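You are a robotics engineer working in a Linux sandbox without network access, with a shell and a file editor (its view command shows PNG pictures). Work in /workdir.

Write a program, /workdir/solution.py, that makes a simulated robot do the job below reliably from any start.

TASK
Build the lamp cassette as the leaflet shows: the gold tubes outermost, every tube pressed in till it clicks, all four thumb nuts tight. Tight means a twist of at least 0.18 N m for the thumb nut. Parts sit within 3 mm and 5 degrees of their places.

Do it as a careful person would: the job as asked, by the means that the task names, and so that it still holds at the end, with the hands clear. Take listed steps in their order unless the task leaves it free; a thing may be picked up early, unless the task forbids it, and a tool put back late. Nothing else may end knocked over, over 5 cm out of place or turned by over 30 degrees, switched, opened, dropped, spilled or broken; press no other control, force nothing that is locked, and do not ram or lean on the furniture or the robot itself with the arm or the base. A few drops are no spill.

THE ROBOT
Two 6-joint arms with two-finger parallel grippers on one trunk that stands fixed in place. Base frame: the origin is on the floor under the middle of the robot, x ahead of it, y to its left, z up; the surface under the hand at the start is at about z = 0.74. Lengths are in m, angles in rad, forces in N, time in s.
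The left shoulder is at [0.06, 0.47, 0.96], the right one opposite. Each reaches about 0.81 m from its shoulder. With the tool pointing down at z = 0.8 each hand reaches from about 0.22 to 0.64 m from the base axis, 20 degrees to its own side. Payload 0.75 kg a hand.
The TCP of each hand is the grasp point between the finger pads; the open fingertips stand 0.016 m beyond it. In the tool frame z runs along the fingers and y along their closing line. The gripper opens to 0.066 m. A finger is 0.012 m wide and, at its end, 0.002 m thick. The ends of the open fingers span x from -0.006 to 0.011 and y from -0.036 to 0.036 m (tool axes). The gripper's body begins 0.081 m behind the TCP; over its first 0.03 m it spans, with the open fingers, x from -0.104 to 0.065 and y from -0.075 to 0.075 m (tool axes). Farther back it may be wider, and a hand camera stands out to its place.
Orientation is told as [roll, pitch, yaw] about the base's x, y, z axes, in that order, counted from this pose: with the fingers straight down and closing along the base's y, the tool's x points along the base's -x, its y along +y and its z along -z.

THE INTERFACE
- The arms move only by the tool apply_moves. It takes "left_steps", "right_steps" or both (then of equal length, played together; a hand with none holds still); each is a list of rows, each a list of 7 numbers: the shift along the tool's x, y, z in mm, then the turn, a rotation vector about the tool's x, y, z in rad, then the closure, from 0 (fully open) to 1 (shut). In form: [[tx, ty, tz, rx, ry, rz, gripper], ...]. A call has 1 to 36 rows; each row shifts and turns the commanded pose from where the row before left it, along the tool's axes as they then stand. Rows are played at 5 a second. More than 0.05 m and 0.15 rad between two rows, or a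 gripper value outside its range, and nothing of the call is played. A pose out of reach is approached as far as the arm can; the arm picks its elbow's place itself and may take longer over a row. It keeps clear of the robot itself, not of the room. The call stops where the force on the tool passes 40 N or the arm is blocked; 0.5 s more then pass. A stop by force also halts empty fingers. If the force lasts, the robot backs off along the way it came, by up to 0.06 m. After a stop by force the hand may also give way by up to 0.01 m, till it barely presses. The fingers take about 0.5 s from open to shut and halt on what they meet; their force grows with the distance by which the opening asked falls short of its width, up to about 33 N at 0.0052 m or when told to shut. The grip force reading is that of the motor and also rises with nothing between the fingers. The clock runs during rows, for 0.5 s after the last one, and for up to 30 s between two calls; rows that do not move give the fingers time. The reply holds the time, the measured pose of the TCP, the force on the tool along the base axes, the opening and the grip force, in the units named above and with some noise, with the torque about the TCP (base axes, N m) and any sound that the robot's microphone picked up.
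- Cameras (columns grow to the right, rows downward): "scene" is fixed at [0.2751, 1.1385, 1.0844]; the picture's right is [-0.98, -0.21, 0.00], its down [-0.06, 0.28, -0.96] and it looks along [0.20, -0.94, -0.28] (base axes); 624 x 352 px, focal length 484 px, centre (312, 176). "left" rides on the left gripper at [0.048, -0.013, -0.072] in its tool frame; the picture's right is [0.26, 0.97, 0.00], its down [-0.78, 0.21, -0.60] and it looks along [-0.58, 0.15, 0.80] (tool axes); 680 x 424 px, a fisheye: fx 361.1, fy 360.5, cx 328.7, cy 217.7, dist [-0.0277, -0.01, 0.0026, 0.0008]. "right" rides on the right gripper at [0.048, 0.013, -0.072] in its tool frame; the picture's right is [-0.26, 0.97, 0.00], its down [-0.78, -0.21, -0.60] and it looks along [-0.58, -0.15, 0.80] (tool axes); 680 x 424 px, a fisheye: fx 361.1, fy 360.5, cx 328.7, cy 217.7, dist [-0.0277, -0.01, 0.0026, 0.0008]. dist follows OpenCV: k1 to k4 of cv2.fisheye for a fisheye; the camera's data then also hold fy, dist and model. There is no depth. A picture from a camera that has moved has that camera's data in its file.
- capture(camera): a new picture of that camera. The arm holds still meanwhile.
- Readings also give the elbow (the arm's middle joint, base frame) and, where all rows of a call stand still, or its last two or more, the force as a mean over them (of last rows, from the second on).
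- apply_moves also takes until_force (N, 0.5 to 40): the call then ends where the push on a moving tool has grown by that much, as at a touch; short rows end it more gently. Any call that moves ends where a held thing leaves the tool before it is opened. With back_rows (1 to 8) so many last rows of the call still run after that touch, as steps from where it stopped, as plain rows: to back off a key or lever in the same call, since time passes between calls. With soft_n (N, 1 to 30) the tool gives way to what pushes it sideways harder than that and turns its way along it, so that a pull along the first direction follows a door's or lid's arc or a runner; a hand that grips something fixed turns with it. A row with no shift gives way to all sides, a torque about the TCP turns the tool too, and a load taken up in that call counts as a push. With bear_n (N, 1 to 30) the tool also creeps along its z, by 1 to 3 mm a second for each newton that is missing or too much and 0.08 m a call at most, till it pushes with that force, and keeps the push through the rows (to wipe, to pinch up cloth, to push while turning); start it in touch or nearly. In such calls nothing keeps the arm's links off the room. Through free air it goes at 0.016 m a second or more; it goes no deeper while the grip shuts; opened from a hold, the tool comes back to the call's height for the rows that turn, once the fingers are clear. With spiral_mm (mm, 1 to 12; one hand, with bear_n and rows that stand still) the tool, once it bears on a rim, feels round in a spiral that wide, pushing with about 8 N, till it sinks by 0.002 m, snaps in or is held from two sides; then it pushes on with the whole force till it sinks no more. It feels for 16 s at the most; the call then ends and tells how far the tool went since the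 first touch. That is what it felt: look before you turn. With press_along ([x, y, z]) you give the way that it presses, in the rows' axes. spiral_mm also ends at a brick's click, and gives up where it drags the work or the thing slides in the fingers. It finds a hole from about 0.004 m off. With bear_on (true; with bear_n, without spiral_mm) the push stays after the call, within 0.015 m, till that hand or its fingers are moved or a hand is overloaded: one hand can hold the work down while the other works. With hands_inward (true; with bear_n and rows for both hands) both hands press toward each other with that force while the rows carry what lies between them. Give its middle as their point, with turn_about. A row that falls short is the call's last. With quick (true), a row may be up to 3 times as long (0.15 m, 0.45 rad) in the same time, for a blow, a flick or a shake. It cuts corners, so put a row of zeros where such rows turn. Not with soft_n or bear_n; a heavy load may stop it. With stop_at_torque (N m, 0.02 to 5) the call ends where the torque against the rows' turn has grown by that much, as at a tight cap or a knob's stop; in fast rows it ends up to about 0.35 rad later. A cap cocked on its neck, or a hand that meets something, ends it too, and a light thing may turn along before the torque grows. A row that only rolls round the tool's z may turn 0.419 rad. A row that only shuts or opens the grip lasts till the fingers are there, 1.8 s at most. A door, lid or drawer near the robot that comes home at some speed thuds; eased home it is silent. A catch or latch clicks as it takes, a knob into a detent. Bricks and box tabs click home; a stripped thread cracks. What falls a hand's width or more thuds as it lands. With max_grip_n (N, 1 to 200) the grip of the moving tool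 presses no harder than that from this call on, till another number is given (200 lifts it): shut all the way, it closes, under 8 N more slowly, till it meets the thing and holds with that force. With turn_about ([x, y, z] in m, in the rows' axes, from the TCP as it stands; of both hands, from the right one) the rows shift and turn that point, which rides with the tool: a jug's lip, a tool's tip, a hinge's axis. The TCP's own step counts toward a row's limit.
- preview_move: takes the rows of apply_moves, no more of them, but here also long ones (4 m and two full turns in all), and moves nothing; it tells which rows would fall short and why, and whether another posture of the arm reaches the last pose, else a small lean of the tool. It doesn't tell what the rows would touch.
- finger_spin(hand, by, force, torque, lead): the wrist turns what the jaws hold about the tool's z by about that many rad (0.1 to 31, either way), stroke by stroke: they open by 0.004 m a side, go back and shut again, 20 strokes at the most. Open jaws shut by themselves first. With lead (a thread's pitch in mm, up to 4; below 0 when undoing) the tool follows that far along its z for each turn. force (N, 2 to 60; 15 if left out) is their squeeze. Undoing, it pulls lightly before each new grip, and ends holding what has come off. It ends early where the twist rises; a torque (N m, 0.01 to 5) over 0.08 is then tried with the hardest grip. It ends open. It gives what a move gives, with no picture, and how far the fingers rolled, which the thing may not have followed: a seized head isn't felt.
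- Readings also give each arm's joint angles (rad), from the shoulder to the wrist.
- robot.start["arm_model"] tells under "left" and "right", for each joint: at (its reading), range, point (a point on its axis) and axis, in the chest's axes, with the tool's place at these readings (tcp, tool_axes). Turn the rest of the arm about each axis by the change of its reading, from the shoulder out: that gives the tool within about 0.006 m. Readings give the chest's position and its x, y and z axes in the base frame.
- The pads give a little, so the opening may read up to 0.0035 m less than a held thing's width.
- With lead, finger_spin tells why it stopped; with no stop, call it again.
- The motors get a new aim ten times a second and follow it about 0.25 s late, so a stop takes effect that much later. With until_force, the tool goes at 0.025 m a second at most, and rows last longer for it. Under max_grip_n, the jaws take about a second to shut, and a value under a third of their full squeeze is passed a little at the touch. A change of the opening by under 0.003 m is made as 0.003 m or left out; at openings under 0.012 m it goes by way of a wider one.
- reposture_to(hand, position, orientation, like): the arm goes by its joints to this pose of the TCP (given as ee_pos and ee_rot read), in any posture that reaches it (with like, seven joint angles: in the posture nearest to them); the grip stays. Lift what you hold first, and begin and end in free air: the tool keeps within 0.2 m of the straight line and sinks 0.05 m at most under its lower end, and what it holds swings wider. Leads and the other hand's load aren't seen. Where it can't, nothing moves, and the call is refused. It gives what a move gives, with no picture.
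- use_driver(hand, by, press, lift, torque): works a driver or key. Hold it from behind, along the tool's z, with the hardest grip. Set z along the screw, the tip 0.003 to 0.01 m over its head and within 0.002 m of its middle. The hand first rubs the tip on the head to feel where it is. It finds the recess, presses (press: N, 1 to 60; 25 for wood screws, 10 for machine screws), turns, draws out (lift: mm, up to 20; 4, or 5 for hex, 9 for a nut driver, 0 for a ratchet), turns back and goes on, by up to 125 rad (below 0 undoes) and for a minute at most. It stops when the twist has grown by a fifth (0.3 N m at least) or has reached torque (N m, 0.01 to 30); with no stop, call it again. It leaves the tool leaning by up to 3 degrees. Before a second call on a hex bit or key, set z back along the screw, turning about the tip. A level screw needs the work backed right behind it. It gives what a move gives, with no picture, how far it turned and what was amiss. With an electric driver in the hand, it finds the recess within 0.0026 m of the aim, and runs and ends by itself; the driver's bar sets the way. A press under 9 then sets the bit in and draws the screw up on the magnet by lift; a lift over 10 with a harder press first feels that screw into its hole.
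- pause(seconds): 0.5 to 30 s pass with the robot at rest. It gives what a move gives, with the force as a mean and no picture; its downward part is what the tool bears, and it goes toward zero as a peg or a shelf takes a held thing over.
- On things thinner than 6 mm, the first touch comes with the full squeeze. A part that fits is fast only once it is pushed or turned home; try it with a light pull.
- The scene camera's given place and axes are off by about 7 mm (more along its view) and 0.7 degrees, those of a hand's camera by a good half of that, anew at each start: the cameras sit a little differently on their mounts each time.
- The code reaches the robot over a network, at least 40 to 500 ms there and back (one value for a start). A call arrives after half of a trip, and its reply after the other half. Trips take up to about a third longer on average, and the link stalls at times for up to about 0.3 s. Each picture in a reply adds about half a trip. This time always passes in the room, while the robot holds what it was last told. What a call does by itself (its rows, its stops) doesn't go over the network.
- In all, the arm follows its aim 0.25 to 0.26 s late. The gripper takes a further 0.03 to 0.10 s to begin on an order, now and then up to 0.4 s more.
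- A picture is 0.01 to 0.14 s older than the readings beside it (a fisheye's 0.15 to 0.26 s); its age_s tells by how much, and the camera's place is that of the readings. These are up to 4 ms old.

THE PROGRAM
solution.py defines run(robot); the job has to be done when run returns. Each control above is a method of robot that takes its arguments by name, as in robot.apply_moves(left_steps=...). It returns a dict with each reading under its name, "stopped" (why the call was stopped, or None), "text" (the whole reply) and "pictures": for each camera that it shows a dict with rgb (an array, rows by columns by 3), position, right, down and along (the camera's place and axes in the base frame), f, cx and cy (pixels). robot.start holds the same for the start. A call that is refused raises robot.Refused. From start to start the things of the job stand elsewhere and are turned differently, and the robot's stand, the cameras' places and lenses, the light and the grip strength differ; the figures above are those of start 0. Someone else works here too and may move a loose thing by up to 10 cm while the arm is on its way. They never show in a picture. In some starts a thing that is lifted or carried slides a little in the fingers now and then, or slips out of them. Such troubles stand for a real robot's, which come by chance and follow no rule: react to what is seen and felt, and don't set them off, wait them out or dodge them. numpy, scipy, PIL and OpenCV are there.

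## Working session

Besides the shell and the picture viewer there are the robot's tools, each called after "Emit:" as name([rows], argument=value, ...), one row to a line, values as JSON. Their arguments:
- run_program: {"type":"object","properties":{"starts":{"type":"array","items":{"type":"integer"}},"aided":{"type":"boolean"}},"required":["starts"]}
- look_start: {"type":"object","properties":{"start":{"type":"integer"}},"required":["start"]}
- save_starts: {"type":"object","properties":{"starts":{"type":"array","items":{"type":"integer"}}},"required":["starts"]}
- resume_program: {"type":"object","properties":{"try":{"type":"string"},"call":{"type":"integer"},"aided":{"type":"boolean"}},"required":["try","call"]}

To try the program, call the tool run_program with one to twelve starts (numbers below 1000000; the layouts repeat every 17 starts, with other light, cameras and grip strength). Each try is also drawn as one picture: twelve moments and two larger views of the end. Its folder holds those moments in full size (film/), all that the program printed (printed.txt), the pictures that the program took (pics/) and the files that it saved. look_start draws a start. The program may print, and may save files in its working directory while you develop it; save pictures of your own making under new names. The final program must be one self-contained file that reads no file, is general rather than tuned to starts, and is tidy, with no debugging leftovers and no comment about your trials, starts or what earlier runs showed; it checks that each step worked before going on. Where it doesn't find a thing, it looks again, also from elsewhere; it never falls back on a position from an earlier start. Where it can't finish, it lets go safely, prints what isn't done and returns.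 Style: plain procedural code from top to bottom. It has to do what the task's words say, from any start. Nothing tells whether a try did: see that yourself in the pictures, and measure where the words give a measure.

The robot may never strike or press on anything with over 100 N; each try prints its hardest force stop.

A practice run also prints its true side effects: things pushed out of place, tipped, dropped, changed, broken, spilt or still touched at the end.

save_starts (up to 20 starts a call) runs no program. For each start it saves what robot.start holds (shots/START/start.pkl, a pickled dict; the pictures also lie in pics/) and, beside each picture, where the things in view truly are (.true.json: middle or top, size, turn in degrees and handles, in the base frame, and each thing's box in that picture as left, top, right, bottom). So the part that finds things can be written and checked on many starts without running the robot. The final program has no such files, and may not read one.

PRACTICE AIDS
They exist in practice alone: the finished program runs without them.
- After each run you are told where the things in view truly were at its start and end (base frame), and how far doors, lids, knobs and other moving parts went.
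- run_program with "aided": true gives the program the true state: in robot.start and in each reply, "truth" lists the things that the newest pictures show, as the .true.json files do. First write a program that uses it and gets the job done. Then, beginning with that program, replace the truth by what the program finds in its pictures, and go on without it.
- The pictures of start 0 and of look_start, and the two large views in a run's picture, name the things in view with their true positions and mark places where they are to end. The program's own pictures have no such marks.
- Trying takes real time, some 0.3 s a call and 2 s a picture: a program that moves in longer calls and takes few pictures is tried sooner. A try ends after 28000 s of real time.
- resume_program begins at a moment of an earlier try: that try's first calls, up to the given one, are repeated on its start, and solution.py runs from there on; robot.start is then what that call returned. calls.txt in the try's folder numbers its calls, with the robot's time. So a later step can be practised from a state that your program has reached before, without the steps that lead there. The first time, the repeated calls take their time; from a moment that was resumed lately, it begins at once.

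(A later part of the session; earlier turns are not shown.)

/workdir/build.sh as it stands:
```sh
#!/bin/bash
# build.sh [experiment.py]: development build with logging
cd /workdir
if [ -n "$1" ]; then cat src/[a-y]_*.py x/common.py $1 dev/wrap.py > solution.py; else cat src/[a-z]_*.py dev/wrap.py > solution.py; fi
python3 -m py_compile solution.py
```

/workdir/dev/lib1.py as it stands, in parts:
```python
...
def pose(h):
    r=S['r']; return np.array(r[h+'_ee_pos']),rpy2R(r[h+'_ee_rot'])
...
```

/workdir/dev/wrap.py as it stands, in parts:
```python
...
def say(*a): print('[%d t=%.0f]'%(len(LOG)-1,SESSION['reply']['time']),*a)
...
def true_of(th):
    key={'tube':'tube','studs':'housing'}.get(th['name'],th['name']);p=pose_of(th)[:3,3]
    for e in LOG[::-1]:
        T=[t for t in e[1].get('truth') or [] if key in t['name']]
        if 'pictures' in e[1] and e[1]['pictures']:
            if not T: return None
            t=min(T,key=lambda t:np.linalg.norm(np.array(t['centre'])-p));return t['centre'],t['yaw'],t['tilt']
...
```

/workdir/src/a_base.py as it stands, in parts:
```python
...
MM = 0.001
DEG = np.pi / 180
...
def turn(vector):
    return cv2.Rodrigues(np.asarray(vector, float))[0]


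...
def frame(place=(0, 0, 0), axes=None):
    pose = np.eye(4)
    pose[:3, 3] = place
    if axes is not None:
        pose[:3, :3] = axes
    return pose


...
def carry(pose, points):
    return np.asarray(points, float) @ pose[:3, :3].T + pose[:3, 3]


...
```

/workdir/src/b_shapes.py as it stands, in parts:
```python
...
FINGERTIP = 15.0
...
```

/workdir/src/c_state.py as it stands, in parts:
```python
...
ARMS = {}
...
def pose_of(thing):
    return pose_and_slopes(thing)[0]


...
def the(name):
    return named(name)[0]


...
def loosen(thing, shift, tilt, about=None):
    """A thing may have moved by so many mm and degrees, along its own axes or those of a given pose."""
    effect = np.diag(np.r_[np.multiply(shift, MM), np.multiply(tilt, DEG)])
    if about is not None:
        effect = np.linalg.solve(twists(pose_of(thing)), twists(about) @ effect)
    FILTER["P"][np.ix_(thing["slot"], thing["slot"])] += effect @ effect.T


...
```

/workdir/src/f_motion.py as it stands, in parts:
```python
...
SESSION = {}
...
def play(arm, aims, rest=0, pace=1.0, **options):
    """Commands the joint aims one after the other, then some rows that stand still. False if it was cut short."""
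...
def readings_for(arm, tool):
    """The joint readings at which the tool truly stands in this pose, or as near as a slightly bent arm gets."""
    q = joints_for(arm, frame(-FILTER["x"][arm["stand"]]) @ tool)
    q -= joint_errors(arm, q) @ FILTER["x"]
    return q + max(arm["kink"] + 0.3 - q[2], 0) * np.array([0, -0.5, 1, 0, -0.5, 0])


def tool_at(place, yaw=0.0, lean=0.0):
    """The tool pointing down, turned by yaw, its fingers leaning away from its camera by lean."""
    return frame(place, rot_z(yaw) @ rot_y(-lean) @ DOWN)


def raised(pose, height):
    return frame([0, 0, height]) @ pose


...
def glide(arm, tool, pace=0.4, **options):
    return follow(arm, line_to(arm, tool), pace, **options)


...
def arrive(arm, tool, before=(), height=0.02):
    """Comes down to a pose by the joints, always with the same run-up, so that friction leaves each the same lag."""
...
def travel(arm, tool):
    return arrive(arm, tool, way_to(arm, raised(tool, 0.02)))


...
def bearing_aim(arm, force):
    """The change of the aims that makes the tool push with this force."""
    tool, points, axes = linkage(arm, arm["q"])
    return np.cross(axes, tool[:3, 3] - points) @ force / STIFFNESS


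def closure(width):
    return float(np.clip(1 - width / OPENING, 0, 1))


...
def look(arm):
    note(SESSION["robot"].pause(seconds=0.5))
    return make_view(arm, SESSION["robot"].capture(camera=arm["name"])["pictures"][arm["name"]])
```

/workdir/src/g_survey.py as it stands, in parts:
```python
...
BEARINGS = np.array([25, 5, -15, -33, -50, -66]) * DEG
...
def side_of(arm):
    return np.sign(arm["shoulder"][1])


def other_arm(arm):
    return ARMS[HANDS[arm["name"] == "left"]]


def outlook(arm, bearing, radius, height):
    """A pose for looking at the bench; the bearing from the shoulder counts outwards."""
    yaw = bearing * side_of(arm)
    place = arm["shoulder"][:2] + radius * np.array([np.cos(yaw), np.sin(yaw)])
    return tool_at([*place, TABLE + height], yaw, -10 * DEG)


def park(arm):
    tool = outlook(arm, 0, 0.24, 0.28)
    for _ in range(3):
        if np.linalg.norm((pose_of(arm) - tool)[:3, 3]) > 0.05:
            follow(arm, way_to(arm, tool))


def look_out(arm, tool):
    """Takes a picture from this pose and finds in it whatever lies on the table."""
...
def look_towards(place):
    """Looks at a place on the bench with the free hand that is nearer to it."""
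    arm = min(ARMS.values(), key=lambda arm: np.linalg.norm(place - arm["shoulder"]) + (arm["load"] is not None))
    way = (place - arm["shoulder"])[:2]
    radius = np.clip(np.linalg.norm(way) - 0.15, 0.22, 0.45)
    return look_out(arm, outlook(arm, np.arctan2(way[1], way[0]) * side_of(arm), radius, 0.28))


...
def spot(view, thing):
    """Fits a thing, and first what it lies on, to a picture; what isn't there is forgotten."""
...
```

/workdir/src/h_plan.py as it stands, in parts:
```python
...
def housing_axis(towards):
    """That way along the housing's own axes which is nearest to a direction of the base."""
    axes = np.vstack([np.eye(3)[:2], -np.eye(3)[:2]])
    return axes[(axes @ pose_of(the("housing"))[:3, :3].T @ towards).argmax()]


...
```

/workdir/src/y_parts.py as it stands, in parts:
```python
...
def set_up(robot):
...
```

```bash
cd /workdir && (for g in "0 1 2 3" "4 5 6 7" "8 9 10 11 12" "13 14 15 16"; do python3 dev/plan.py $g & done; wait) 2>&1 | cut -c1-420; nproc
```

```text
4: [shove l 93 -> [0.41 0.17]] rL:0/0/11 rL:0/0/11 rL:0/0/11 rL:0/0/11 gL:0/5/11 gL:2/0/11 gR:41/40/11 [shove l 75 -> [0.4  0.09]] cL:0/0/52 cR:1/5/52 nL:0/0/25 nL:0/-5/25 nL:0/5/25 nL:5/25/25 TL:0 TL:0 TL:0 [shove l 60 -> [0.39 0.03]] TR:0  9s
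0: [aside [0.45 0.45]] [aside [0.3  0.35]] [shove l 126 -> [0.36 0.05]] rL:0/0/11 rL:0/0/11 rL:0/0/11 rL:1/-10/11 gL:0/0/11 gL:3/10/11 gR:3/15/38 cL:2/-15/52 cR:0/5/52 nL:5/30/25 nL:0/-5/25 nL:0/-10/25 nL:1/-10/25 TL:0 TL:0 TL:0 [shove l 75 -> [ 0.36 -0.02]] TR:0  10s
13: [aside [0.35 0.45]] [shove l 122 -> [0.36 0.02]] rL:0/0/11 rL:0/0/11 rL:0/5/11 rL:1/10/11 gL:0/0/11 gL:3/10/11 gR:1/10/11 cL:0/0/52 cR:0/0/52 nL:0/-5/25 nL:0/-10/25 nL:3/20/25 nL:14/35/25 TL:0 TL:0 TR:0 TR:0  10s
8: [aside [0.3  0.29]] [aside [0.3  0.36]] [shove l 86 -> [0.36 0.08]] rL:0/0/11 rL:0/0/11 rL:0/0/11 rL:0/-5/11 gL:0/0/11 gL:0/0/11 gR:5/30/11 cL:0/-5/52 cR:2/0/52 nL:0/-5/25 nL:0/-10/25 nL:1/-10/25 nL:3/20/25 TL:0 TL:0 TR:0 [shove l 75 -> [0.37 0.01]] TR:0  10s
5: [aside [0.31 0.47]] [shove l 83 -> [0.36 0.04]] rL:0/0/11 rL:0/0/11 rL:0/0/11 rL:1/5/11 gL:0/0/11 gL:1/10/11 gR:1/15/11 cL:1/10/52 cR:1/10/52 nL:0/-5/25 nL:0/5/25 nL:2/-15/25 nL:13/20/25 [shove r 45 -> [0.36 0.08]] TL:0 TL:0 TR:0 [shove l 75 -> [0.36 0.01]] TR:0  10s
1: [aside [0.37 0.46]] [shove l 126 -> [0.41 0.11]] rL:0/0/11 rL:0/0/11 rL:0/0/11 rL:0/5/11 gL:1/5/11 gL:5/-15/11 gR:13/15/11 [shove l 90 -> [0.4  0.02]] cL:0/0/52 cR:0/0/52 nL:0/-5/25 nL:0/-5/25 nL:2/20/25 nL:15/25/25 [shove r 90 -> [0.41 0.11]] TL:0 TL:0 TR:0 [shove l 105 -> [0.4 0. ]] TR:0  11s
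14: [aside [0.37 0.28]] [aside [0.37 0.35]] [shove l 101 -> [0.42 0.09]] rL:1/10/11 rL:0/0/11 rL:0/0/11 rL:0/0/11 gL:3/10/11 gL:3/5/11 gR:12/5/11 [shove l 120 -> [ 0.41 -0.03]] cL:14/-15/52 [shove r 135 -> [0.42 0.1 ]] cR:15/20/52 [shove l 60 -> [0.41 0.04]] nL:14/25/25 [shove r 75 -> [0.42 0.12]] nL:0/-5/25 nL:0/-5/25 nL:0/-5/25 TL:0 TL:0 TL:0 [shove l 210 -> [ 0.41 -0.09]] TR:0  14s
9: [aside [0.34 0.54]] [shove l 122 -> [0.39 0.1 ]] rL:0/0/11 rL:0/0/11 rL:0/0/11 rL:0/0/11 gL:1/10/11 gL:1/5/11 gR:12/5/11 [shove l 120 -> [ 0.39 -0.02]] cR:12/35/52 cL:0/0/52 nL:15/20/25 [shove r 135 -> [0.39 0.12]] nL:0/-5/25 nL:0/-10/25 nL:0/-10/25 TL:0 TL:0 TL:0 [shove l 195 -> [ 0.39 -0.08]] TR:0  15s
6: [aside [0.33 0.53]] [shove l 105 -> [0.38 0.04]] rL:0/0/11 rL:0/0/11 rL:0/5/11 rL:1/15/11 gL:0/0/11 gL:4/15/11 gR:2/20/11 cL:0/0/52 cR:0/0/52 nL:0/-5/25 nL:0/-10/25 nL:1/-10/25 nL:10/35/25 TL:0 TL:0 TR:0 TR:1  9s
2: [aside [0.29 0.42]] [shove l 73 -> [0.36 0.06]] rL:0/0/11 rL:0/0/11 rL:0/0/11 rL:1/0/11 gL:0/0/11 gL:1/10/11 gR:2/20/11 cL:0/0/52 cR:1/-10/52 nL:0/-5/25 nL:0/-10/25 nL:1/-15/25 nL:6/25/25 TL:0 TL:0 TR:0 TR:4  9s
10: [shove l 76 -> [0.41 0.1 ]] rL:0/0/11 rL:0/0/11 rL:0/0/11 rL:0/5/11 gL:2/0/11 gL:10/0/11 gR:13/25/11 [shove l 60 -> [0.41 0.04]] cL:0/0/52 cR:8/-10/52 nL:0/-5/25 nL:0/-5/25 nL:2/15/25 nL:14/20/25 [shove r 90 -> [0.4  0.13]] TL:0 TL:0 TL:0 [shove l 150 -> [ 0.41 -0.02]] TR:0  11s
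15: [shove l 35 -> [0.36 0.15]] rL:0/-5/11 rL:1/-10/11 rL:1/-15/11 rL:1/-15/11 gL:0/0/11 gL:0/0/11 gR:13/5/11 [shove l 150 -> [0.36 0.  ]] cL:9/30/52 cR:0/-5/52 nL:13/15/25 [shove r 105 -> [0.36 0.11]] nL:1/-15/25 nL:2/-20/25 nL:2/-20/25 TL:0 TR:0 TL:0 [shove l 135 -> [ 0.36 -0.03]] TR:0  12s
7: [aside [0.32 0.55]] [aside [0.27 0.42]] [shove l 83 -> [0.36 0.1 ]] rL:0/0/11 rL:0/-5/11 rL:1/-10/11 rL:1/-10/11 gL:0/0/11 gL:0/0/11 gR:9/35/11 cL:0/0/52 cR:2/10/52 nL:0/-10/25 nL:1/-15/25 nL:2/-15/25 nL:4/25/25 TL:0 TL:0 TL:0 [shove l 75 -> [0.36 0.03]] TR:0  10s
3: [shove l 85 -> [0.38 0.1 ]] rL:0/0/11 rL:0/0/11 rL:0/0/11 rL:0/-5/11 gL:0/0/11 gL:0/5/11 gR:11/10/11 [shove l 90 -> [0.38 0.01]] cL:0/0/52 cR:1/5/52 nL:0/-5/25 nL:0/-5/25 nL:2/20/25 nL:49/40/25 [shove r 75 -> [0.38 0.09]] TL:0 TL:0 TR:0 [shove l 60 -> [0.38 0.03]] TR:0  10s
16: [shove l 39 -> [0.36 0.07]] rL:0/0/11 rL:0/0/11 rL:0/-5/11 rL:1/-10/11 gL:1/-15/11 gL:0/0/11 gR:8/20/38 cL:2/5/52 cR:9/0/52 [shove l 30 -> [0.36 0.04]] nL:6/30/25 nL:1/-10/25 nL:1/-15/25 nL:1/-15/25 TL:0 TL:0 TL:0 [shove l 60 -> [ 0.36 -0.02]] TR:0  7s
11: [shove l 124 -> [0.37 0.08]] rL:0/0/11 rL:0/0/11 rL:0/0/11 rL:0/0/11 gL:0/5/11 gL:1/5/11 gR:5/25/38 cL:2/-15/52 cR:11/0/52 [shove l 75 -> [0.34 0.01]] nL:13/35/25 nL:2/10/25 nL:1/-10/25 nL:1/-15/25 TL:0 [shove r 75 -> [0.37 0.08]] TR:0 TL:3 [shove l 45 -> [0.35 0.04]] TR:0  8s
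12: [shove l 111 -> [0.41 0.15]] rL:0/0/11 rL:0/0/11 rL:0/0/11 rL:0/0/11 gL:1/5/11 gL:3/5/11 gR:26/35/38 [shove l 135 -> [0.44 0.02]] cL:0/0/52 cR:1/5/52 nL:0/0/25 nL:0/-5/25 nL:7/30/25 nL:15/15/25 [shove r 150 -> [0.41 0.17]] TL:0 TL:0 TL:0 [shove r 30 -> [0.4 0.2]] TL:13  5s
2
```

View /workdir/v/map.png

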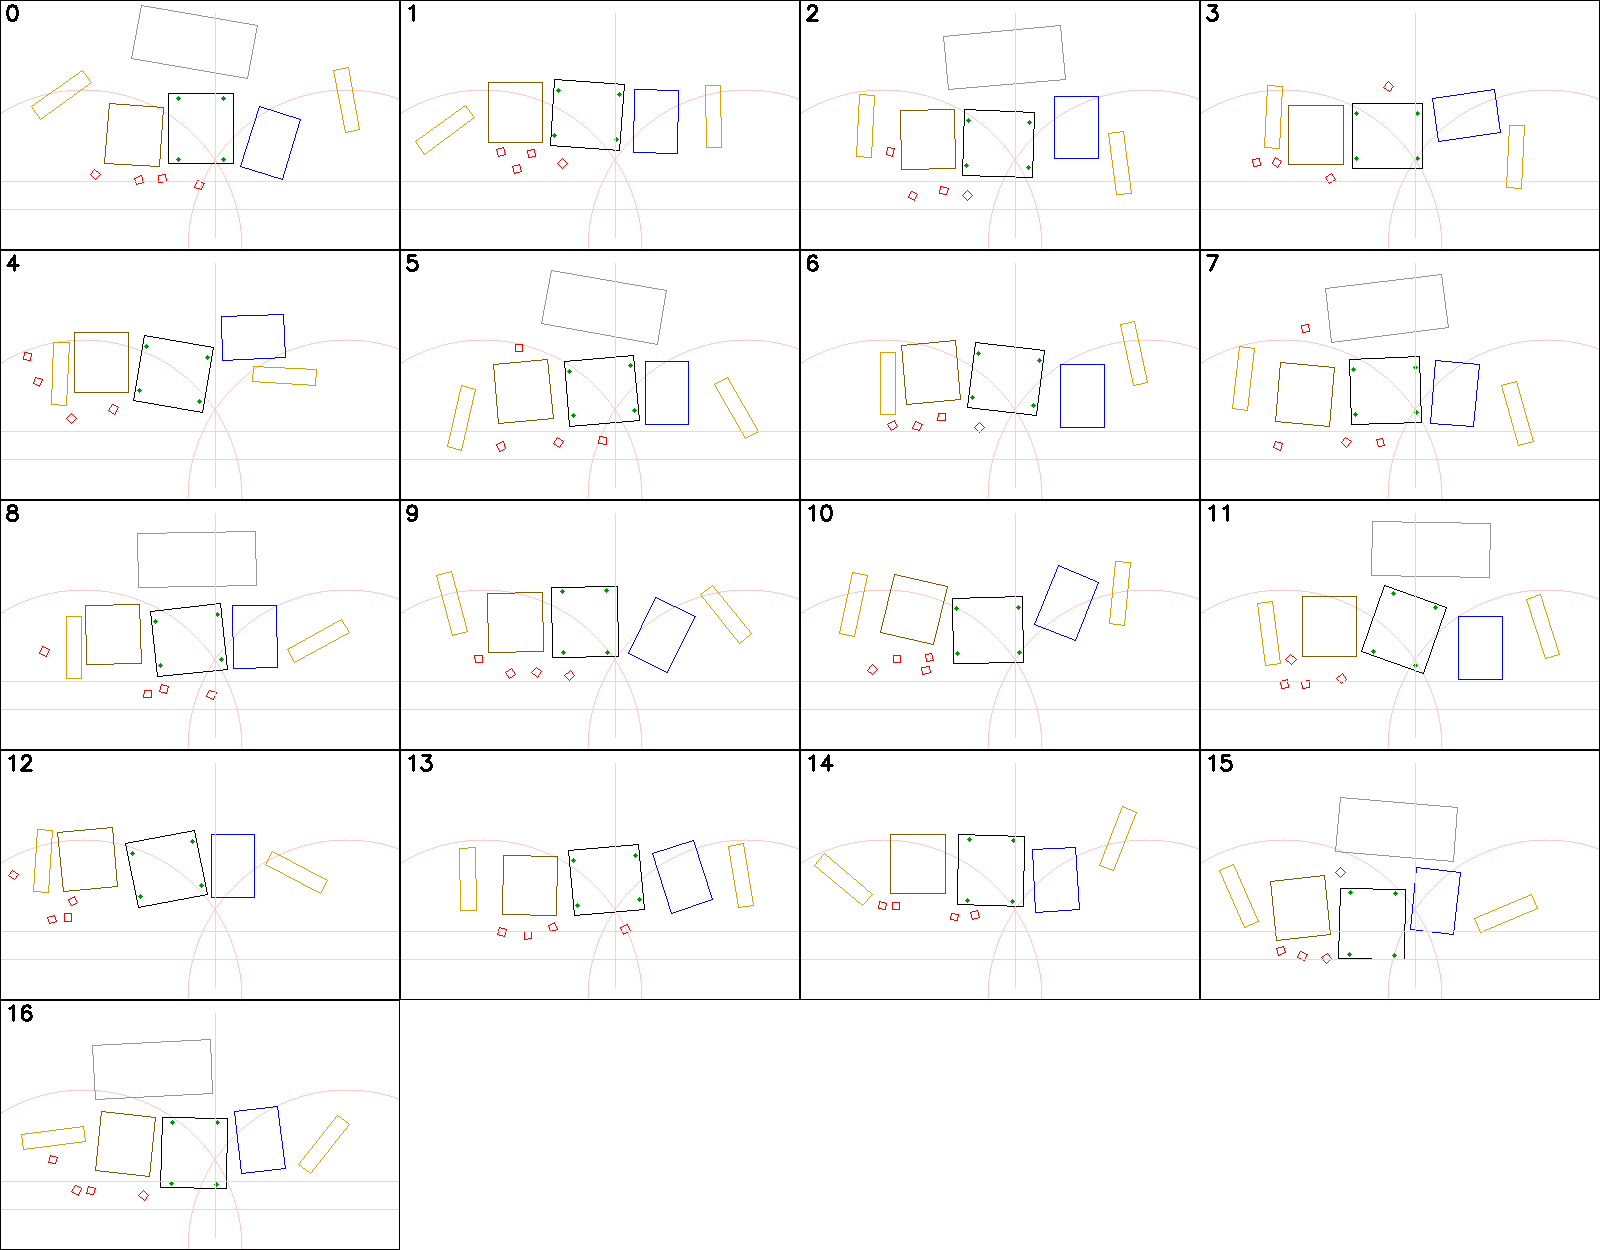

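```bash
cd /workdir && ls runs/037_start17 runs/037_start17/film | head -50; cat runs/038_start26/printed.txt | grep -v '^   <' | cut -c1-200 | head -90
```

```text
runs/037_start17:
calls.txt
ck_1.pkl
ck_10.pkl
ck_11.pkl
ck_12.pkl
ck_13.pkl
ck_14.pkl
ck_15.pkl
ck_16.pkl
ck_17.pkl
ck_18.pkl
ck_19.pkl
ck_2.pkl
ck_20.pkl
ck_3.pkl
ck_4.pkl
ck_5.pkl
ck_6.pkl
ck_7.pkl
ck_8.pkl
ck_9.pkl
film
film.png
log.pkl
pics
printed.txt
snap.pkl
solution.py

runs/037_start17/film:
00_0s.png
01_47s.png
02_119s.png
03_190s.png
04_296s.png
05_454s.png
06_692s.png
07_853s.png
08_1052s.png
09_1294s.png
10_1770s.png
11_2040s.png
[20 t=32] ===== level ([0.512, 0.107, 0.771], 1.0, 0)
touch along 4.6 x -0.8 z -3.3 cmd-q [ 2.87 -6.69  6.97] F [-14.8, 10.6, 2.1] dq [ -7.36  -5.93 -15.1   -4.98   4.16  -4.3 ]
1 along 4.7 x 0.2 z -2.9 cmd-q [  1.89 -10.59   6.67] F [-17.0, 12.9, 5.0] dq [-13.06  -5.33 -14.8  -10.85  -2.02  -6.82]
2 along 4.6 x 1.2 z -2.9 cmd-q [  0.92 -14.59   6.67] F [-19.4, 17.1, 6.6] dq [-19.39  -4.02 -17.18 -15.05  -4.4  -10.96]
3 along 4.8 x 2.4 z -2.5 cmd-q [ -0.16 -18.39   6.37] F [-18.7, 19.5, 7.2] dq [-25.74  -2.33 -19.19 -18.18  -7.06 -14.72]
4 along 4.8 x 3.5 z -2.6 cmd-q [ -1.24 -22.39   6.47] F [-19.8, 21.7, 7.3] dq [-32.07  -1.32 -21.42 -22.26  -9.32 -20.01]
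5 along 4.8 x 4.8 z -1.9 cmd-q [ -2.52 -26.29   5.87] F [-21.7, 26.7, 9.7] dq [-37.27   0.85 -23.25 -29.57 -12.41 -21.52]
6 along 5.0 x 6.3 z -1.8 cmd-q [ -3.99 -30.09   5.77] F [-23.2, 29.0, 10.9] dq [-43.51   1.01 -23.07 -33.57 -16.26 -24.88]
   [27 t=40 apply_moves] stopped in row 3 (left hand): the force on the tool passed its limit at 40 N (the readings are from after the stop); the commanded pose is now the measured one
7 along 5.1 x 8.2 z -0.9 cmd-q [0. 0. 0.] F [1.7, -1.2, 0.0] dq [0. 0. 0. 0. 0. 0.]
[31 t=47] ([0.512, 0.106, 0.771], 1.0, 0)
[38 t=57] ===== up ([0.512, 0.106, 0.771], 1.0, 0)
touch along 4.4 x -1.5 z -2.1 cmd-q [ 3.82 -6.83  5.82] F [-16.0, 11.0, 4.1] dq [ -6.49  -1.9  -18.4   -5.72   1.86  -2.16]
1 along 4.9 x -0.5 z -1.1 cmd-q [  2.95 -10.33   7.92] F [-16.7, 14.6, 3.5] dq [-11.57  -6.47 -17.26 -10.89  -0.85  -4.6 ]
2 along 5.7 x 0.4 z 1.2 cmd-q [  2.07 -13.43   8.63] F [-15.7, 13.7, 2.7] dq [-17.09  -7.19 -18.32 -12.37  -2.42  -8.48]
3 along 6.4 x 0.8 z 3.3 cmd-q [  1.7  -16.73   9.63] F [-17.9, 17.5, 0.7] dq [-21.43  -7.61 -21.06 -16.9   -4.08 -10.64]
4 along 6.7 x 1.5 z 4.3 cmd-q [  1.02 -20.33  11.63] F [-16.4, 18.5, 0.2] dq [-27.07 -10.34 -23.13 -19.69  -4.51 -15.09]
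5 along 7.7 x 1.7 z 6.0 cmd-q [  0.95 -23.33  13.03] F [-17.0, 20.1, 0.4] dq [-30.49  -9.45 -29.98 -24.21  -1.18 -16.45]
6 along 8.0 x 2.9 z 6.6 cmd-q [ -0.23 -26.93  15.53] F [-20.8, 24.2, 0.3] dq [-35.54 -16.46 -25.45 -29.73  -7.7  -17.07]
7 along 11.2 x 4.0 z 10.0 cmd-q [ -1.31 -27.73  15.13] F [-20.8, 24.7, 1.2] dq [-37.53 -16.04 -24.46 -29.69  -8.43 -19.41]
8 along 12.3 x 4.7 z 10.8 cmd-q [ -1.88 -30.63  14.33] F [-19.3, 25.3, 2.8] dq [-41.76 -10.66 -31.77 -32.3   -5.95 -24.54]
9 along 17.6 x 6.7 z 11.5 cmd-q [ -3.86 -29.23  13.53] F [-21.5, 26.3, 1.9] dq [-40.06 -13.59 -22.87 -34.72  -7.81 -24.9 ]
10 along 20.5 x 7.2 z 12.1 cmd-q [ -4.33 -30.33  12.93] F [-20.0, 26.4, 3.1] dq [-41.83 -11.8  -23.93 -35.2   -9.24 -26.67]
11 along 24.1 x 8.0 z 12.2 cmd-q [ -5.11 -30.63  12.83] F [-15.0, 24.1, 4.2] dq [-42.15 -11.89 -23.25 -36.85  -8.84 -28.44]
12 along 26.8 x 8.0 z 12.3 cmd-q [ -5.08 -31.93  12.73] F [-17.6, 27.8, 2.9] dq [-43.32  -7.99 -30.37 -38.63  -4.71 -24.99]
[54 t=79] ([0.514, 0.09, 0.771], 1.0, 0)
[61 t=89] ===== soft ([0.514, 0.09, 0.771], 1.0, 0)
touch along 4.6 x -2.1 z -2.6 cmd-q [ 3.24 -6.34  6.12] F [-17.2, 10.9, 3.2] dq [ -7.78  -1.55 -20.12   0.75   6.96  -4.95]
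0 along 5.1 x 3.8 z -1.2 cmd-q [-2.56 -5.74  4.92] F [-22.8, 26.4, 7.9] dq [ -4.97 -26.9   35.36 -21.84 -40.25  10.69]
1 along 13.5 x 6.3 z 2.6 cmd-q [-4.96  2.76  1.22] F [-14.6, 28.3, 7.1] dq [ 10.41 -42.47  80.27 -32.66 -71.82  29.2 ]
2 along 33.6 x 6.7 z 5.8 cmd-q [-5.26 23.16 -2.08] F [-17.0, 30.2, 5.0] dq [  43.52  -71.54  149.98  -34.6  -108.79   58.91]
   [66 t=99 apply_moves] stopped in row 5 (left hand): the force on the tool passed its limit at 40 N (the readings are from after the stop); the commanded pose is now the measured one
[68 t=100] ([0.515, 0.062, 0.771], 1.0, 0)
[75 t=109] ===== bear ([0.515, 0.062, 0.771], 1.0, 0)
touch along 4.5 x -1.1 z -1.9 cmd-q [ 3.36 -5.79  5.88] F [-16.2, 12.1, 2.6] dq [ -4.83  -1.1  -19.46  -3.2    4.47  -0.87]
0 along 5.2 x 4.0 z -1.1 cmd-q [-1.74 -5.09  5.28] F [-22.5, 22.1, 7.1] dq [ -2.98 -24.49  29.67 -21.14 -34.13  11.64]
1 along 5.5 x 7.3 z 0.0 cmd-q [-4.94 -4.79  4.18] F [-24.3, 27.2, 10.4] dq [ -2.8  -34.6   53.9  -29.79 -51.14  13.66]
   [78 t=116 apply_moves] stopped in row 5 (left hand): the force on the tool passed its limit at 40 N (the readings are from after the stop); the commanded pose is now the measured one
2 along 5.4 x 9.6 z 0.8 cmd-q [-7.24 -4.99  3.48] F [1.2, -0.7, -0.2] dq [ -4.57 -42.75  72.72 -32.14 -65.73  13.79]
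[82 t=123] ([0.515, 0.062, 0.771], 1.0, 0)
[89 t=133] ===== tips ([0.515, 0.062, 0.771], 1.0, 0)
touch along 5.6 x -1.8 z -3.1 cmd-q [ 3.61 -4.86  6.83] F [-14.6, 8.2, 4.3] dq [ -4.18  -5.2  -13.72  -3.78   1.97  -1.62]
1 along 5.8 x -0.6 z -4.1 cmd-q [ 2.56 -8.66  7.83] F [-15.9, 11.6, 3.9] dq [ -9.95  -4.68 -17.35  -8.95   3.61  -4.44]
2 along 5.7 x 0.7 z -5.2 cmd-q [  1.3  -12.66   8.93] F [-14.8, 12.9, 3.3] dq [-16.28  -5.62 -18.13 -15.34   1.57  -6.54]
3 along 6.1 x 1.7 z -6.3 cmd-q [  0.35 -16.26  10.03] F [-15.3, 15.4, 4.4] dq [-22.56  -5.88 -21.15 -16.95   1.61 -12.34]
4 along 6.3 x 2.3 z -6.5 cmd-q [ -0.11 -19.96  10.24] F [-19.8, 21.0, 6.4] dq [-28.04  -5.41 -20.73 -24.29  -7.04 -10.43]
5 along 6.2 x 3.8 z -7.1 cmd-q [ -1.56 -23.96  10.84] F [-23.7, 24.8, 7.9] dq [-35.05  -6.37 -19.71 -29.02 -12.44 -12.93]
6 along 6.5 x 5.9 z -7.6 cmd-q [ -3.52 -27.66  11.34] F [-22.0, 27.3, 8.5] dq [-41.34  -6.28 -20.77 -33.52 -11.92 -19.02]
7 along 8.9 x 7.5 z -7.7 cmd-q [ -5.07 -29.26  11.44] F [-21.9, 27.6, 6.6] dq [-44.99  -6.92 -19.81 -33.19 -11.72 -25.45]
8 along 13.1 x 9.1 z -7.8 cmd-q [ -6.63 -28.96  11.44] F [-16.4, 25.9, 7.3] dq [-44.98  -9.13 -15.29 -34.61 -10.91 -25.77]
9 along 16.5 x 9.6 z -7.7 cmd-q [ -7.08 -29.56  11.35] F [-19.4, 26.5, 6.5] dq [-46.24  -8.74 -15.56 -33.97 -11.71 -27.4 ]
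10 along 19.2 x 10.3 z -7.6 cmd-q [ -7.74 -30.76  11.15] F [-15.6, 26.5, 6.8] dq [-47.99  -6.98 -18.   -35.03 -10.3  -28.62]
11 along 23.8 x 10.9 z -7.6 cmd-q [ -8.29 -30.16  11.15] F [-17.2, 28.0, 7.0] dq [-46.88  -7.82 -16.2  -35.79  -9.57 -24.97]
12 along 25.8 x 11.2 z -7.3 cmd-q [ -8.54 -32.06  10.85] F [-20.9, 29.5, 7.6] dq [-50.17  -4.57 -21.45 -34.09  -9.01 -29.82]
13 along 29.1 x 11.8 z -7.6 cmd-q [ -9.1  -32.76  11.05] F [-21.9, 29.5, 8.0] dq [-51.64  -4.75 -21.76 -33.2   -9.31 -31.99]
[106 t=157] ([0.518, 0.039, 0.771], 1.0, 0)
calls 107 pictures 15 real 182 cpu 10
```

```bash
cd /workdir && cat > x/push2.py <<'E'
bring_housing_near=sort_tubes=install=tighten_nut=plan_part=plan_twist=lambda *a:None
def pusher(way,flip,lean,ahead):
    H=the('housing')
    tips=way*(ahead-np.abs(way)@H['shape']['high']-5*MM)+[0,0,22*MM]
    return frame(tips,turn(np.cross(way,[0,0,1])*lean)@tool_at(tips,np.arctan2(way[1],way[0])+flip)[:3,:3])@frame([0,0,-FINGERTIP*MM])
def run(robot):
    set_up(robot);housing=the('housing')
    for b in BEARINGS[2:]: look_out(ARMS['left'],outlook(ARMS['left'],b,0.24,0.34))
    for b in BEARINGS[3:]: look_out(ARMS['right'],outlook(ARMS['right'],b,0.24,0.34))
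    for hand,ff in (('left',0),('left',14),('right',0),('right',14),('left',14)):
        arm=ARMS[hand];park(other_arm(arm))
        way=housing_axis([0,-side_of(arm),0])
        flip=0
        arm['grip']=closure(0.063);travel(arm,raised(pose_of(housing)@pusher(way,flip,18*DEG,-10*MM),0.05));spot(look(arm),housing);pose=pose_of(housing);ahead=pose[:3,:3]@way
        arrive(arm,pose@pusher(way,flip,18*DEG,-10*MM));glide(arm,pose@pusher(way,flip,18*DEG,0),0.15);say('=====',hand,ff,true_of(housing))
        tip=lambda:carry(pose_of(arm),[0,0,FINGERTIP*MM]);p0=tip()
        def rep(t):
            r=SESSION['reply'];d=(tip()-p0)/MM;F=np.array(r[hand+'_ft_force'])
            print(t,'along %.1f x %.1f z %.1f'%(d@ahead,d[0],d[2]),'F',F,'%.0f'%np.linalg.norm(F),'dq',(arm['aim']-arm['q'])*1e3)
        rep('touch');lag=arm['aim']-arm['q']
        for lean in np.linspace(18,40,9)[1:]*DEG:
            q=readings_for(arm,pose@pusher(way,flip,lean,0.215*(np.sin(lean)-np.sin(18*DEG))))
            give=bearing_aim(arm,ff*ahead+[0,0,2*(ff>0)])*[1,0,0,1,1,1]
            ok=play(arm,[q+lag+give],0,0.15);rep('%.0f'%(lean/DEG))
            if not ok: break
        glide(arm,frame(ahead*-8*MM)@pose_of(arm));loosen(housing,(25,25,0),(0,0,3));look_towards(pose_of(housing)[:3,3]);say(true_of(housing))
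E
./build.sh x/push2.py
```

```text
(no output)
```

Emit:
run_program(starts=[33,23], aided=true)

```text
start 33: the program ran to its end; ended at 78 s after 47 calls; force stops 0; side effects: none; picture: runs/039_start33/film.png
truly, at the start (base frame, m): cassette housing middle [0.399, 0.074, 0.771], turned -1.0 degrees; wire guard middle [0.446, -0.159, 0.753], turned -83.0 degrees; end cover middle [0.454, 0.577, 0.75], turned 7.0 degrees; end cover middle [0.43, -0.389, 0.75], turned -128.0 degrees; gold quartz tube middle [0.379, 0.324, 0.761], turned -96.0 degrees; ruby quartz tube middle [0.345, 0.327, 0.761], turned -96.0 degrees; ruby quartz tube middle [0.413, 0.321, 0.761], turned -96.0 degrees; ruby quartz tube middle [0.514, 0.311, 0.761], turned -96.0 degrees; ruby quartz tube middle [0.447, 0.318, 0.761], turned -96.0 degrees; gold quartz tube middle [0.481, 0.314, 0.761], turned -96.0 degrees; thumb nut middle [0.266, 0.442, 0.749], turned -104.0 degrees; thumb nut middle [0.376, 0.578, 0.749], turned -103.0 degrees; thumb nut middle [0.267, 0.494, 0.749], turned 154.0 degrees; thumb nut middle [0.247, 0.254, 0.749], turned 47.0 degrees; lamp cradle middle [0.431, 0.319, 0.749], turned -96.0 degrees; cassette leaflet middle [0.697, 0.222, 0.873], turned -87.0 degrees
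truly, at the end (base frame, m): cassette housing middle [0.399, 0.014, 0.771], turned 0.0 degrees; wire guard middle [0.444, -0.181, 0.753], turned -90.0 degrees; end cover middle [0.454, 0.577, 0.75], turned 7.0 degrees; end cover middle [0.43, -0.389, 0.75], turned -128.0 degrees; gold quartz tube middle [0.379, 0.324, 0.761], turned -96.0 degrees; ruby quartz tube middle [0.345, 0.327, 0.761], turned -96.0 degrees; ruby quartz tube middle [0.413, 0.321, 0.761], turned -96.0 degrees; ruby quartz tube middle [0.514, 0.311, 0.761], turned -96.0 degrees; ruby quartz tube middle [0.447, 0.318, 0.761], turned -96.0 degrees; gold quartz tube middle [0.481, 0.314, 0.761], turned -96.0 degrees; thumb nut middle [0.266, 0.442, 0.749], turned -104.0 degrees; thumb nut middle [0.376, 0.578, 0.749], turned -103.0 degrees; thumb nut middle [0.267, 0.494, 0.749], turned 154.0 degrees; thumb nut middle [0.247, 0.254, 0.749], turned 47.0 degrees; lamp cradle middle [0.431, 0.319, 0.749], turned -96.0 degrees; cassette leaflet middle [0.697, 0.222, 0.873], turned -87.0 degrees
8 F [-7.7 20.6  7.6] 23 dq [-35.12  -8.33 -19.4  -34.71  17.02  -7.65]
[43 t=70] ([0.399, 0.014, 0.771], 0.0, 0)
   <43> housing0 0.56 [-21.5 -13.7  -3.2] | housing0 0.43 [3.4 8.3 2.4] | housing0 0.56 [-10.3  -4.2  -0.5] | housing0 0.43 [-7.5 -1.2 -0.3] | housing0 0.43 [-5.8 19.4 -0. ] | housing0 0.47 [-28.8  -2.2  -6.2] | housing0 0.30 [-6.4 18.9 -0.9] | housing0 0.43 [12.6 -2.9  4.9] | housing0 0.56 [ -1.1 -15.4   2. ] | housing0 0.43 [  1.7 -12.3   2.1] | housing0 0.56 [ 1.7 -0.7  2.6] | housing0 0.33 [  0.2 -14.6  21.4] | cradle1 0.86 [-1.8  6.2 -1.6] | guard2 0.44 [ 0.7 -1.4 -0. ] | guard2 0.71 [ -2.4 -16.6  -8.4] | guard2 0.71 [  0.7 -24.1  -3.9] | guard2 0.70 [ -5.6  -9.2 -12.9] | guard2 0.71 [  0.5 -12.6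   0.8] | guard2 0.70 [  2.  -15.    3.4] | guard2 0.71 [-2.7 -5.2 -3.7] | guard2 0.50 [ 2.3 -0.9 -2.5] | guard2 0.46 [ -3.8 -13.4 -14.6] | guard2 0.60 [ -4.5  -3.7 -14.8] | guard2 0.07 [ -2.3  -5.9 -11.5] | guard2 0.39 [15.4  1.1 -9.5] | guard2 0.01 [8.  5.6 2.6] | guard2 0.19 [ 3.9 -6.4  4.6] | guard2 0.13 [-4.2  0.6 -2.6] | guard2 0.00 [1.8 1.7 1.4] | guard2 0.03 [ 1.2  9.9 -0.2] | guard2 0.09 [-1.5  0.6  2.2] | cover3 1.00 [ 0.8 -0.3  0.4] | nut7 0.91 [0.  0.3 0.1]
   <47> housing0 0.38 [-1.3 -1.2 -1.1] | housing0 0.41 [ 0.5 -1.7 -1.5] | housing0 0.38 [ 4.7 -1.3  0.8] | housing0 0.41 [-5.6 -1.5 -3.4] | housing0 0.41 [-0.9  6.1 -5.2] | housing0 0.38 [-10.2   3.5  -3.2] | housing0 0.41 [-7.1  6.3 -7.1] | housing0 0.41 [ 1.9 -9.5  2.3] | housing0 0.51 [-16.4  -8.6  10.9] | housing0 0.41 [-4.2 -9.3  0.4]
[47 t=78] forget housing0
Traceback (most recent call last):
  File "solution.py", line 1630, in run
    try: _run(_Proxy(robot))
         ~~~~^^^^^^^^^^^^^^^
  File "solution.py", line 1568, in run
    arm['grip']=closure(0.063);travel(arm,raised(pose_of(housing)@pusher(way,flip,18*DEG,-10*MM),0.05));spot(look(arm),housing);pose=pose_of(housing);ahead=pose[:3,:3]@way
                                                                                                                                     ~~~~~~~^^^^^^^^^
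  File "solution.py", line 329, in pose_of
    return pose_and_slopes(thing)[0]
           ~~~~~~~~~~~~~~~^^^^^^^
  File "solution.py", line 325, in pose_and_slopes
    return nudged(pose @ thing["base"], slopes, thing["slot"])
                  ~~~~~^~~~~~~~~~~~~~~
ValueError: matmul: Input operand 1 does not have enough dimensions (has 0, gufunc core with signature (n?,k),(k,m?)->(n?,m?) requires 1)

calls 48 pictures 11 real 92 cpu 16

start 23: the program ran to its end; ended at 178 s after 121 calls; force stops 0; side effects: none; picture: runs/039_start23/film.png
truly, at the start (base frame, m): cassette housing middle [0.485, 0.032, 0.771], turned -97.0 degrees; wire guard middle [0.426, -0.242, 0.753], turned -90.0 degrees; end cover middle [0.47, 0.455, 0.75], turned -90.0 degrees; end cover middle [0.578, -0.425, 0.75], turned 102.0 degrees; gold quartz tube middle [0.457, 0.296, 0.761], turned -85.0 degrees; ruby quartz tube middle [0.423, 0.293, 0.761], turned -85.0 degrees; ruby quartz tube middle [0.491, 0.299, 0.761], turned -85.0 degrees; ruby quartz tube middle [0.592, 0.308, 0.761], turned -85.0 degrees; ruby quartz tube middle [0.524, 0.302, 0.761], turned -85.0 degrees; gold quartz tube middle [0.558, 0.305, 0.761], turned -85.0 degrees; thumb nut middle [0.312, 0.127, 0.749], turned -133.0 degrees; thumb nut middle [0.317, 0.348, 0.749], turned -23.0 degrees; thumb nut middle [0.32, 0.436, 0.749], turned 122.0 degrees; thumb nut middle [0.351, 0.262, 0.749], turned -92.0 degrees; lamp cradle middle [0.509, 0.301, 0.749], turned -85.0 degrees
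truly, at the end (base frame, m): cassette housing middle [0.478, -0.038, 0.771], turned -98.0 degrees; wire guard middle [0.42, -0.285, 0.753], turned -96.0 degrees; end cover middle [0.47, 0.455, 0.75], turned -90.0 degrees; end cover middle [0.578, -0.425, 0.75], turned 102.0 degrees; gold quartz tube middle [0.457, 0.296, 0.761], turned -85.0 degrees; ruby quartz tube middle [0.423, 0.293, 0.761], turned -85.0 degrees; ruby quartz tube middle [0.491, 0.299, 0.761], turned -85.0 degrees; ruby quartz tube middle [0.592, 0.308, 0.761], turned -85.0 degrees; ruby quartz tube middle [0.524, 0.302, 0.761], turned -85.0 degrees; gold quartz tube middle [0.558, 0.305, 0.761], turned -85.0 degrees; thumb nut middle [0.312, 0.127, 0.749], turned -133.0 degrees; thumb nut middle [0.317, 0.348, 0.749], turned -23.0 degrees; thumb nut middle [0.32, 0.436, 0.749], turned 122.0 degrees; thumb nut middle [0.351, 0.262, 0.749], turned -92.0 degrees; lamp cradle middle [0.509, 0.301, 0.749], turned -85.0 degrees
9, -0.031, 0.771], -97.0, 0)
   <82> housing0 0.91 [-43.8  34.7  -5.5] | guard2 0.99 [-1.3 -1.7 -0.9] | cover5 1.00 [ 0.3 -0.2 -0.2]
   <86> housing0 0.69 [-0.4  0.5 -1.7]
[89 t=133] ===== right 14 ([0.479, -0.031, 0.771], -97.0, 0)
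touch along 0.0 x 0.0 z 0.0 F [-10.7  -7.    2.1] 13 dq [  1.7   -3.84 -15.57   5.74   6.56  -0.99]
21 along 4.3 x 2.8 z -4.3 F [-11.2 -22.2   4.8] 25 dq [ 31.8  -16.67 -14.32  44.16 -19.15   0.54]
24 along 14.3 x 6.3 z -2.1 F [ -4.3 -17.    5.3] 18 dq [ 35.97 -12.22 -16.24  34.13 -11.53  12.49]
26 along 23.0 x 8.4 z -2.5 F [ -5.9 -19.3   6.6] 21 dq [ 36.31 -13.18 -13.69  43.47  -9.3    6.38]
29 along 33.6 x 9.6 z -2.9 F [ -4.8 -17.6   5.5] 19 dq [ 36.31 -14.91 -14.6   27.9   -3.86  15.77]
32 along 40.7 x 8.5 z -4.1 F [-11.4 -22.    6.1] 26 dq [ 35.98 -15.06 -13.99  45.5  -11.65  -6.13]
34 along 50.2 x 9.6 z -3.6 F [ -8.8 -19.9   5.5] 22 dq [ 35.13 -14.48 -13.47  44.72  -8.97  -9.19]
37 along 59.3 x 11.3 z -0.6 F [ -4.  -18.3   5.2] 19 dq [ 36.03  -8.3  -16.33  36.44  -6.46  -5.17]
40 along 66.3 x 12.0 z -1.7 F [ -6.8 -20.8   6.3] 23 dq [ 35.88  -7.95 -19.13  42.5    0.33 -11.88]
[101 t=148] ([0.488, 0.031, 0.771], -98.0, 0)
   <101> housing0 0.89 [-51.4  37.1  -7.3] | guard2 0.97 [ 1.3 -2.6 -0.9] | cover5 1.00 [-0.5  0.2  0.4]
   <106> housing0 0.81 [ 1.8 -3.1 -0.6]
[109 t=162] ===== left 14 ([0.488, 0.031, 0.771], -98.0, 0)
touch along 0.0 x 0.0 z 0.0 F [-15.4  10.    3.8] 19 dq [ -9.81  -2.6  -18.85  -2.43   6.9   -3.82]
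21 along 6.0 x 1.3 z -0.9 F [-11.   24.2   4.2] 27 dq [-48.68 -10.87 -13.33 -49.64  -8.93   3.27]
24 along 15.9 x -0.1 z -0.8 F [-4.4 19.6  4.4] 21 dq [-48.63 -10.14 -14.03 -48.9   -7.26   3.94]
26 along 26.1 x -1.1 z 0.4 F [-3.9 19.3  4.4] 20 dq [-48.64  -8.04 -14.53 -44.69  -4.94   2.16]
29 along 35.2 x -2.0 z 0.0 F [-3.1 17.6  5.7] 19 dq [-48.64  -7.76 -16.21 -43.91   0.71   1.28]
32 along 45.6 x -3.3 z 0.9 F [-0.4 17.1  5. ] 18 dq [-45.88  -6.1  -15.79 -44.23   4.61   4.24]
34 along 53.3 x -4.8 z 0.7 F [-1.5 19.8  4.5] 20 dq [-48.25  -5.94 -17.13 -42.23   2.69   2.18]
37 along 62.9 x -7.3 z -1.7 F [-11.4  21.7   5. ] 25 dq [-46.93 -11.02 -17.43 -35.17   4.64  -1.3 ]
40 along 70.7 x -8.1 z -1.2 F [-8.5 20.8  5.2] 23 dq [-46.54  -9.54 -16.82 -39.25   6.46   4.88]
[121 t=178] ([0.478, -0.038, 0.771], -98.0, 0)
   <121> housing0 0.94 [-44.  -45.2  -9.5] | cradle1 0.88 [ 4.1  3.4 -1.4] | cover3 1.00 [ 0.1 -0.   0.1] | nut8 1.00 [ 0.1  0.1 -0.1] | nut10 0.94 [-0.  0. -0.]
calls 122 pictures 18 real 186 cpu 13
```

```bash
cd /workdir && grep -v '^   <' runs/039_start23/printed.txt | cut -c1-150 | head -36; grep -v '^   <' runs/039_start33/printed.txt | cut -c1-150 | head -24; grep '^   <' runs/039_start33/printed.txt | cut -c1-200
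```

```text
[31 t=51] ===== left 0 ([0.485, 0.032, 0.771], -97.0, 0)
touch along 0.0 x 0.0 z 0.0 F [-14.1   9.5   3.7] 17 dq [-9.27 -8.56 -9.08 -6.92 -1.59  1.78]
21 along 0.3 x 6.6 z 1.0 F [ 3.2 10.5  4.1] 12 dq [-30.08 -11.53  -8.22 -36.39   0.91  -3.17]
24 along 1.2 x 8.7 z 0.3 F [-0.5 15.9  4.5] 17 dq [-43.62 -10.64  -8.52 -49.87  -5.3   -6.66]
26 along 9.9 x 9.6 z 1.8 F [ 4.3 15.1  3.9] 16 dq [-46.91  -6.99 -10.09 -45.73  -0.69 -14.48]
29 along 18.9 x 7.6 z 0.1 F [-2.6 18.1  4.9] 19 dq [-48.18  -8.66 -13.43 -40.33   0.27 -18.07]
32 along 28.1 x 6.4 z 0.8 F [ 0.7 17.4  4.7] 18 dq [-48.28  -7.03 -13.86 -39.22  -1.33 -18.76]
34 along 36.4 x 4.6 z -1.5 F [-8.1 22.2  5.9] 24 dq [-48.58 -10.11 -15.31 -39.14  -0.75 -17.76]
37 along 44.0 x 4.9 z -0.8 F [-5.8 20.5  5.5] 22 dq [-48.63  -6.31 -17.09 -45.06   4.66 -16.64]
40 along 51.8 x 4.5 z -1.3 F [-2.4 19.1  5.1] 20 dq [-50.8   -7.68 -17.19 -39.4    4.71 -24.86]
[43 t=67] ([0.48, -0.019, 0.771], -96.0, 0)
[50 t=77] ===== left 14 ([0.48, -0.019, 0.771], -96.0, 0)
touch along 0.0 x 0.0 z 0.0 F [-16.1  13.4   3.7] 21 dq [ -8.92  -5.32 -14.27  -6.57   1.24   2.76]
21 along 6.1 x 2.3 z -1.2 F [-8.4 24.3  4.5] 26 dq [-49.6  -13.27 -14.04 -43.92 -12.41   0.64]
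24 along 14.8 x 2.5 z 0.4 F [-2.3 19.6  4.7] 20 dq [-50.79 -10.1  -13.13 -48.69 -11.52   2.14]
26 along 25.4 x 0.9 z 0.5 F [-4.7 20.   6.2] 21 dq [-49.21  -9.55 -14.23 -45.92  -8.26   0.81]
29 along 34.7 x -0.9 z -0.5 F [-7.5 23.2  6.2] 25 dq [-48.3   -9.97 -16.49 -45.24  -4.98   2.61]
32 along 43.7 x -1.1 z 0.1 F [-2.2 20.6  4.7] 21 dq [-49.39  -9.48 -16.17 -41.4   -2.17  -3.17]
34 along 52.0 x -3.8 z -2.1 F [-11.2  25.3   5.1] 28 dq [-48.48 -13.07 -14.58 -46.67  -6.57   4.99]
37 along 61.6 x -5.2 z -0.7 F [-5.7 21.1  5.8] 23 dq [-47.34  -9.84 -17.67 -39.8   -3.05   1.54]
40 along 69.1 x -6.2 z -1.4 F [-11.6  24.7   7. ] 28 dq [-49.22 -12.43 -15.49 -37.91  -6.22  -0.28]
[63 t=98] ([0.472, -0.086, 0.771], -96.0, 0)
[70 t=108] ===== right 0 ([0.472, -0.086, 0.771], -96.0, 0)
touch along 0.0 x 0.0 z 0.0 F [-10.5  -7.4   2.9] 13 dq [  3.18  -4.41 -11.4    9.87  -0.61  -1.03]
21 along 0.8 x 3.7 z -1.4 F [ -5.6 -14.7   5.1] 17 dq [ 23.29  -8.38 -13.62  29.8   -8.83  11.78]
24 along 6.5 x 8.4 z -1.5 F [ -1.8 -15.7   4.7] 16 dq [ 32.51  -8.37 -11.45  39.81  -7.23  14.37]
26 along 13.6 x 8.0 z -5.0 F [ -8.9 -20.3   5.8] 23 dq [ 34.1  -13.88 -12.5   48.45  -8.75   5.26]
29 along 23.9 x 10.4 z -3.8 F [ -7.9 -19.8   6. ] 22 dq [ 33.89 -11.3  -13.04  42.98  -3.91   5.59]
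32 along 32.0 x 11.7 z -3.7 F [ -7.7 -19.9   6.1] 22 dq [ 35.87 -10.37 -12.95  46.92  -5.54   4.18]
34 along 42.2 x 13.9 z -2.3 F [ -3.8 -16.8   5. ] 18 dq [ 36.16  -8.64 -14.24  30.48  -1.78  16.02]
37 along 49.1 x 14.8 z -4.5 F [ -7.1 -19.1   5.5] 21 dq [ 35.12  -9.32 -18.09  36.39   7.81  12.29]
40 along 56.8 x 15.8 z -4.0 F [ -9.7 -19.4   7.2] 23 dq [ 34.79  -6.45 -18.44  43.64   9.08   2.87]
[82 t=124] ([0.479, -0.031, 0.771], -97.0, 0)
[89 t=133] ===== right 14 ([0.479, -0.031, 0.771], -97.0, 0)
touch along 0.0 x 0.0 z 0.0 F [-10.7  -7.    2.1] 13 dq [  1.7   -3.84 -15.57   5.74   6.56  -0.99]
21 along 4.3 x 2.8 z -4.3 F [-11.2 -22.2   4.8] 25 dq [ 31.8  -16.67 -14.32  44.16 -19.15   0.54]
[31 t=55] ===== left 0 ([0.399, 0.074, 0.771], -1.0, 0)
touch along 0.0 x 0.0 z 0.0 F [-11.6  10.2   3.8] 16 dq [ -5.67  -2.33 -12.23 -12.69   1.06   2.88]
21 along 0.5 x 4.7 z -2.1 F [-0.8 16.9  6.1] 18 dq [-30.19  -6.19 -15.28 -36.56  -4.83  -6.54]
24 along 8.7 x 4.3 z -3.3 F [-3.3 19.3  6.6] 21 dq [-32.53  -7.97 -16.24 -39.23  -5.51  -1.77]
26 along 16.9 x 5.9 z -3.6 F [-4.9 20.8  5.7] 22 dq [-35.7   -8.18 -15.9  -41.64  -1.8   -4.26]
29 along 26.5 x 6.4 z -3.4 F [-3.8 18.9  6.4] 20 dq [-35.71  -8.22 -14.3  -41.69  -0.98  -3.33]
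32 along 37.0 x 6.8 z -2.5 F [-2.1 17.5  6.2] 19 dq [-34.93  -6.73 -15.95 -26.59   2.51 -14.93]
34 along 44.1 x 7.8 z -4.3 F [-4.6 20.1  6.5] 22 dq [-35.9   -8.72 -17.7  -27.85  11.47 -14.57]
37 along 51.2 x 6.9 z -6.0 F [-7.8 23.3  6.3] 25 dq [-36.55 -10.65 -17.36 -38.04  10.68  -4.78]
40 along 59.4 x 7.3 z -5.8 F [-7.7 20.6  7.6] 23 dq [-35.12  -8.33 -19.4  -34.71  17.02  -7.65]
[43 t=70] ([0.399, 0.014, 0.771], 0.0, 0)
[47 t=78] forget housing0
Traceback (most recent call last):
  File "solution.py", line 1630, in run
    try: _run(_Proxy(robot))
         ~~~~^^^^^^^^^^^^^^^
  File "solution.py", line 1568, in run
    arm['grip']=closure(0.063);travel(arm,raised(pose_of(housing)@pusher(way,flip,18*DEG,-10*MM),0.05));spot(look(arm),housing);pose=pose_of(housing);
                                                                                                                                     ~~~~~~~^^^^^^^^^
  File "solution.py", line 329, in pose_of
    return pose_and_slopes(thing)[0]
           ~~~~~~~~~~~~~~~^^^^^^^
  File "solution.py", line 325, in pose_and_slopes
    return nudged(pose @ thing["base"], slopes, thing["slot"])
```

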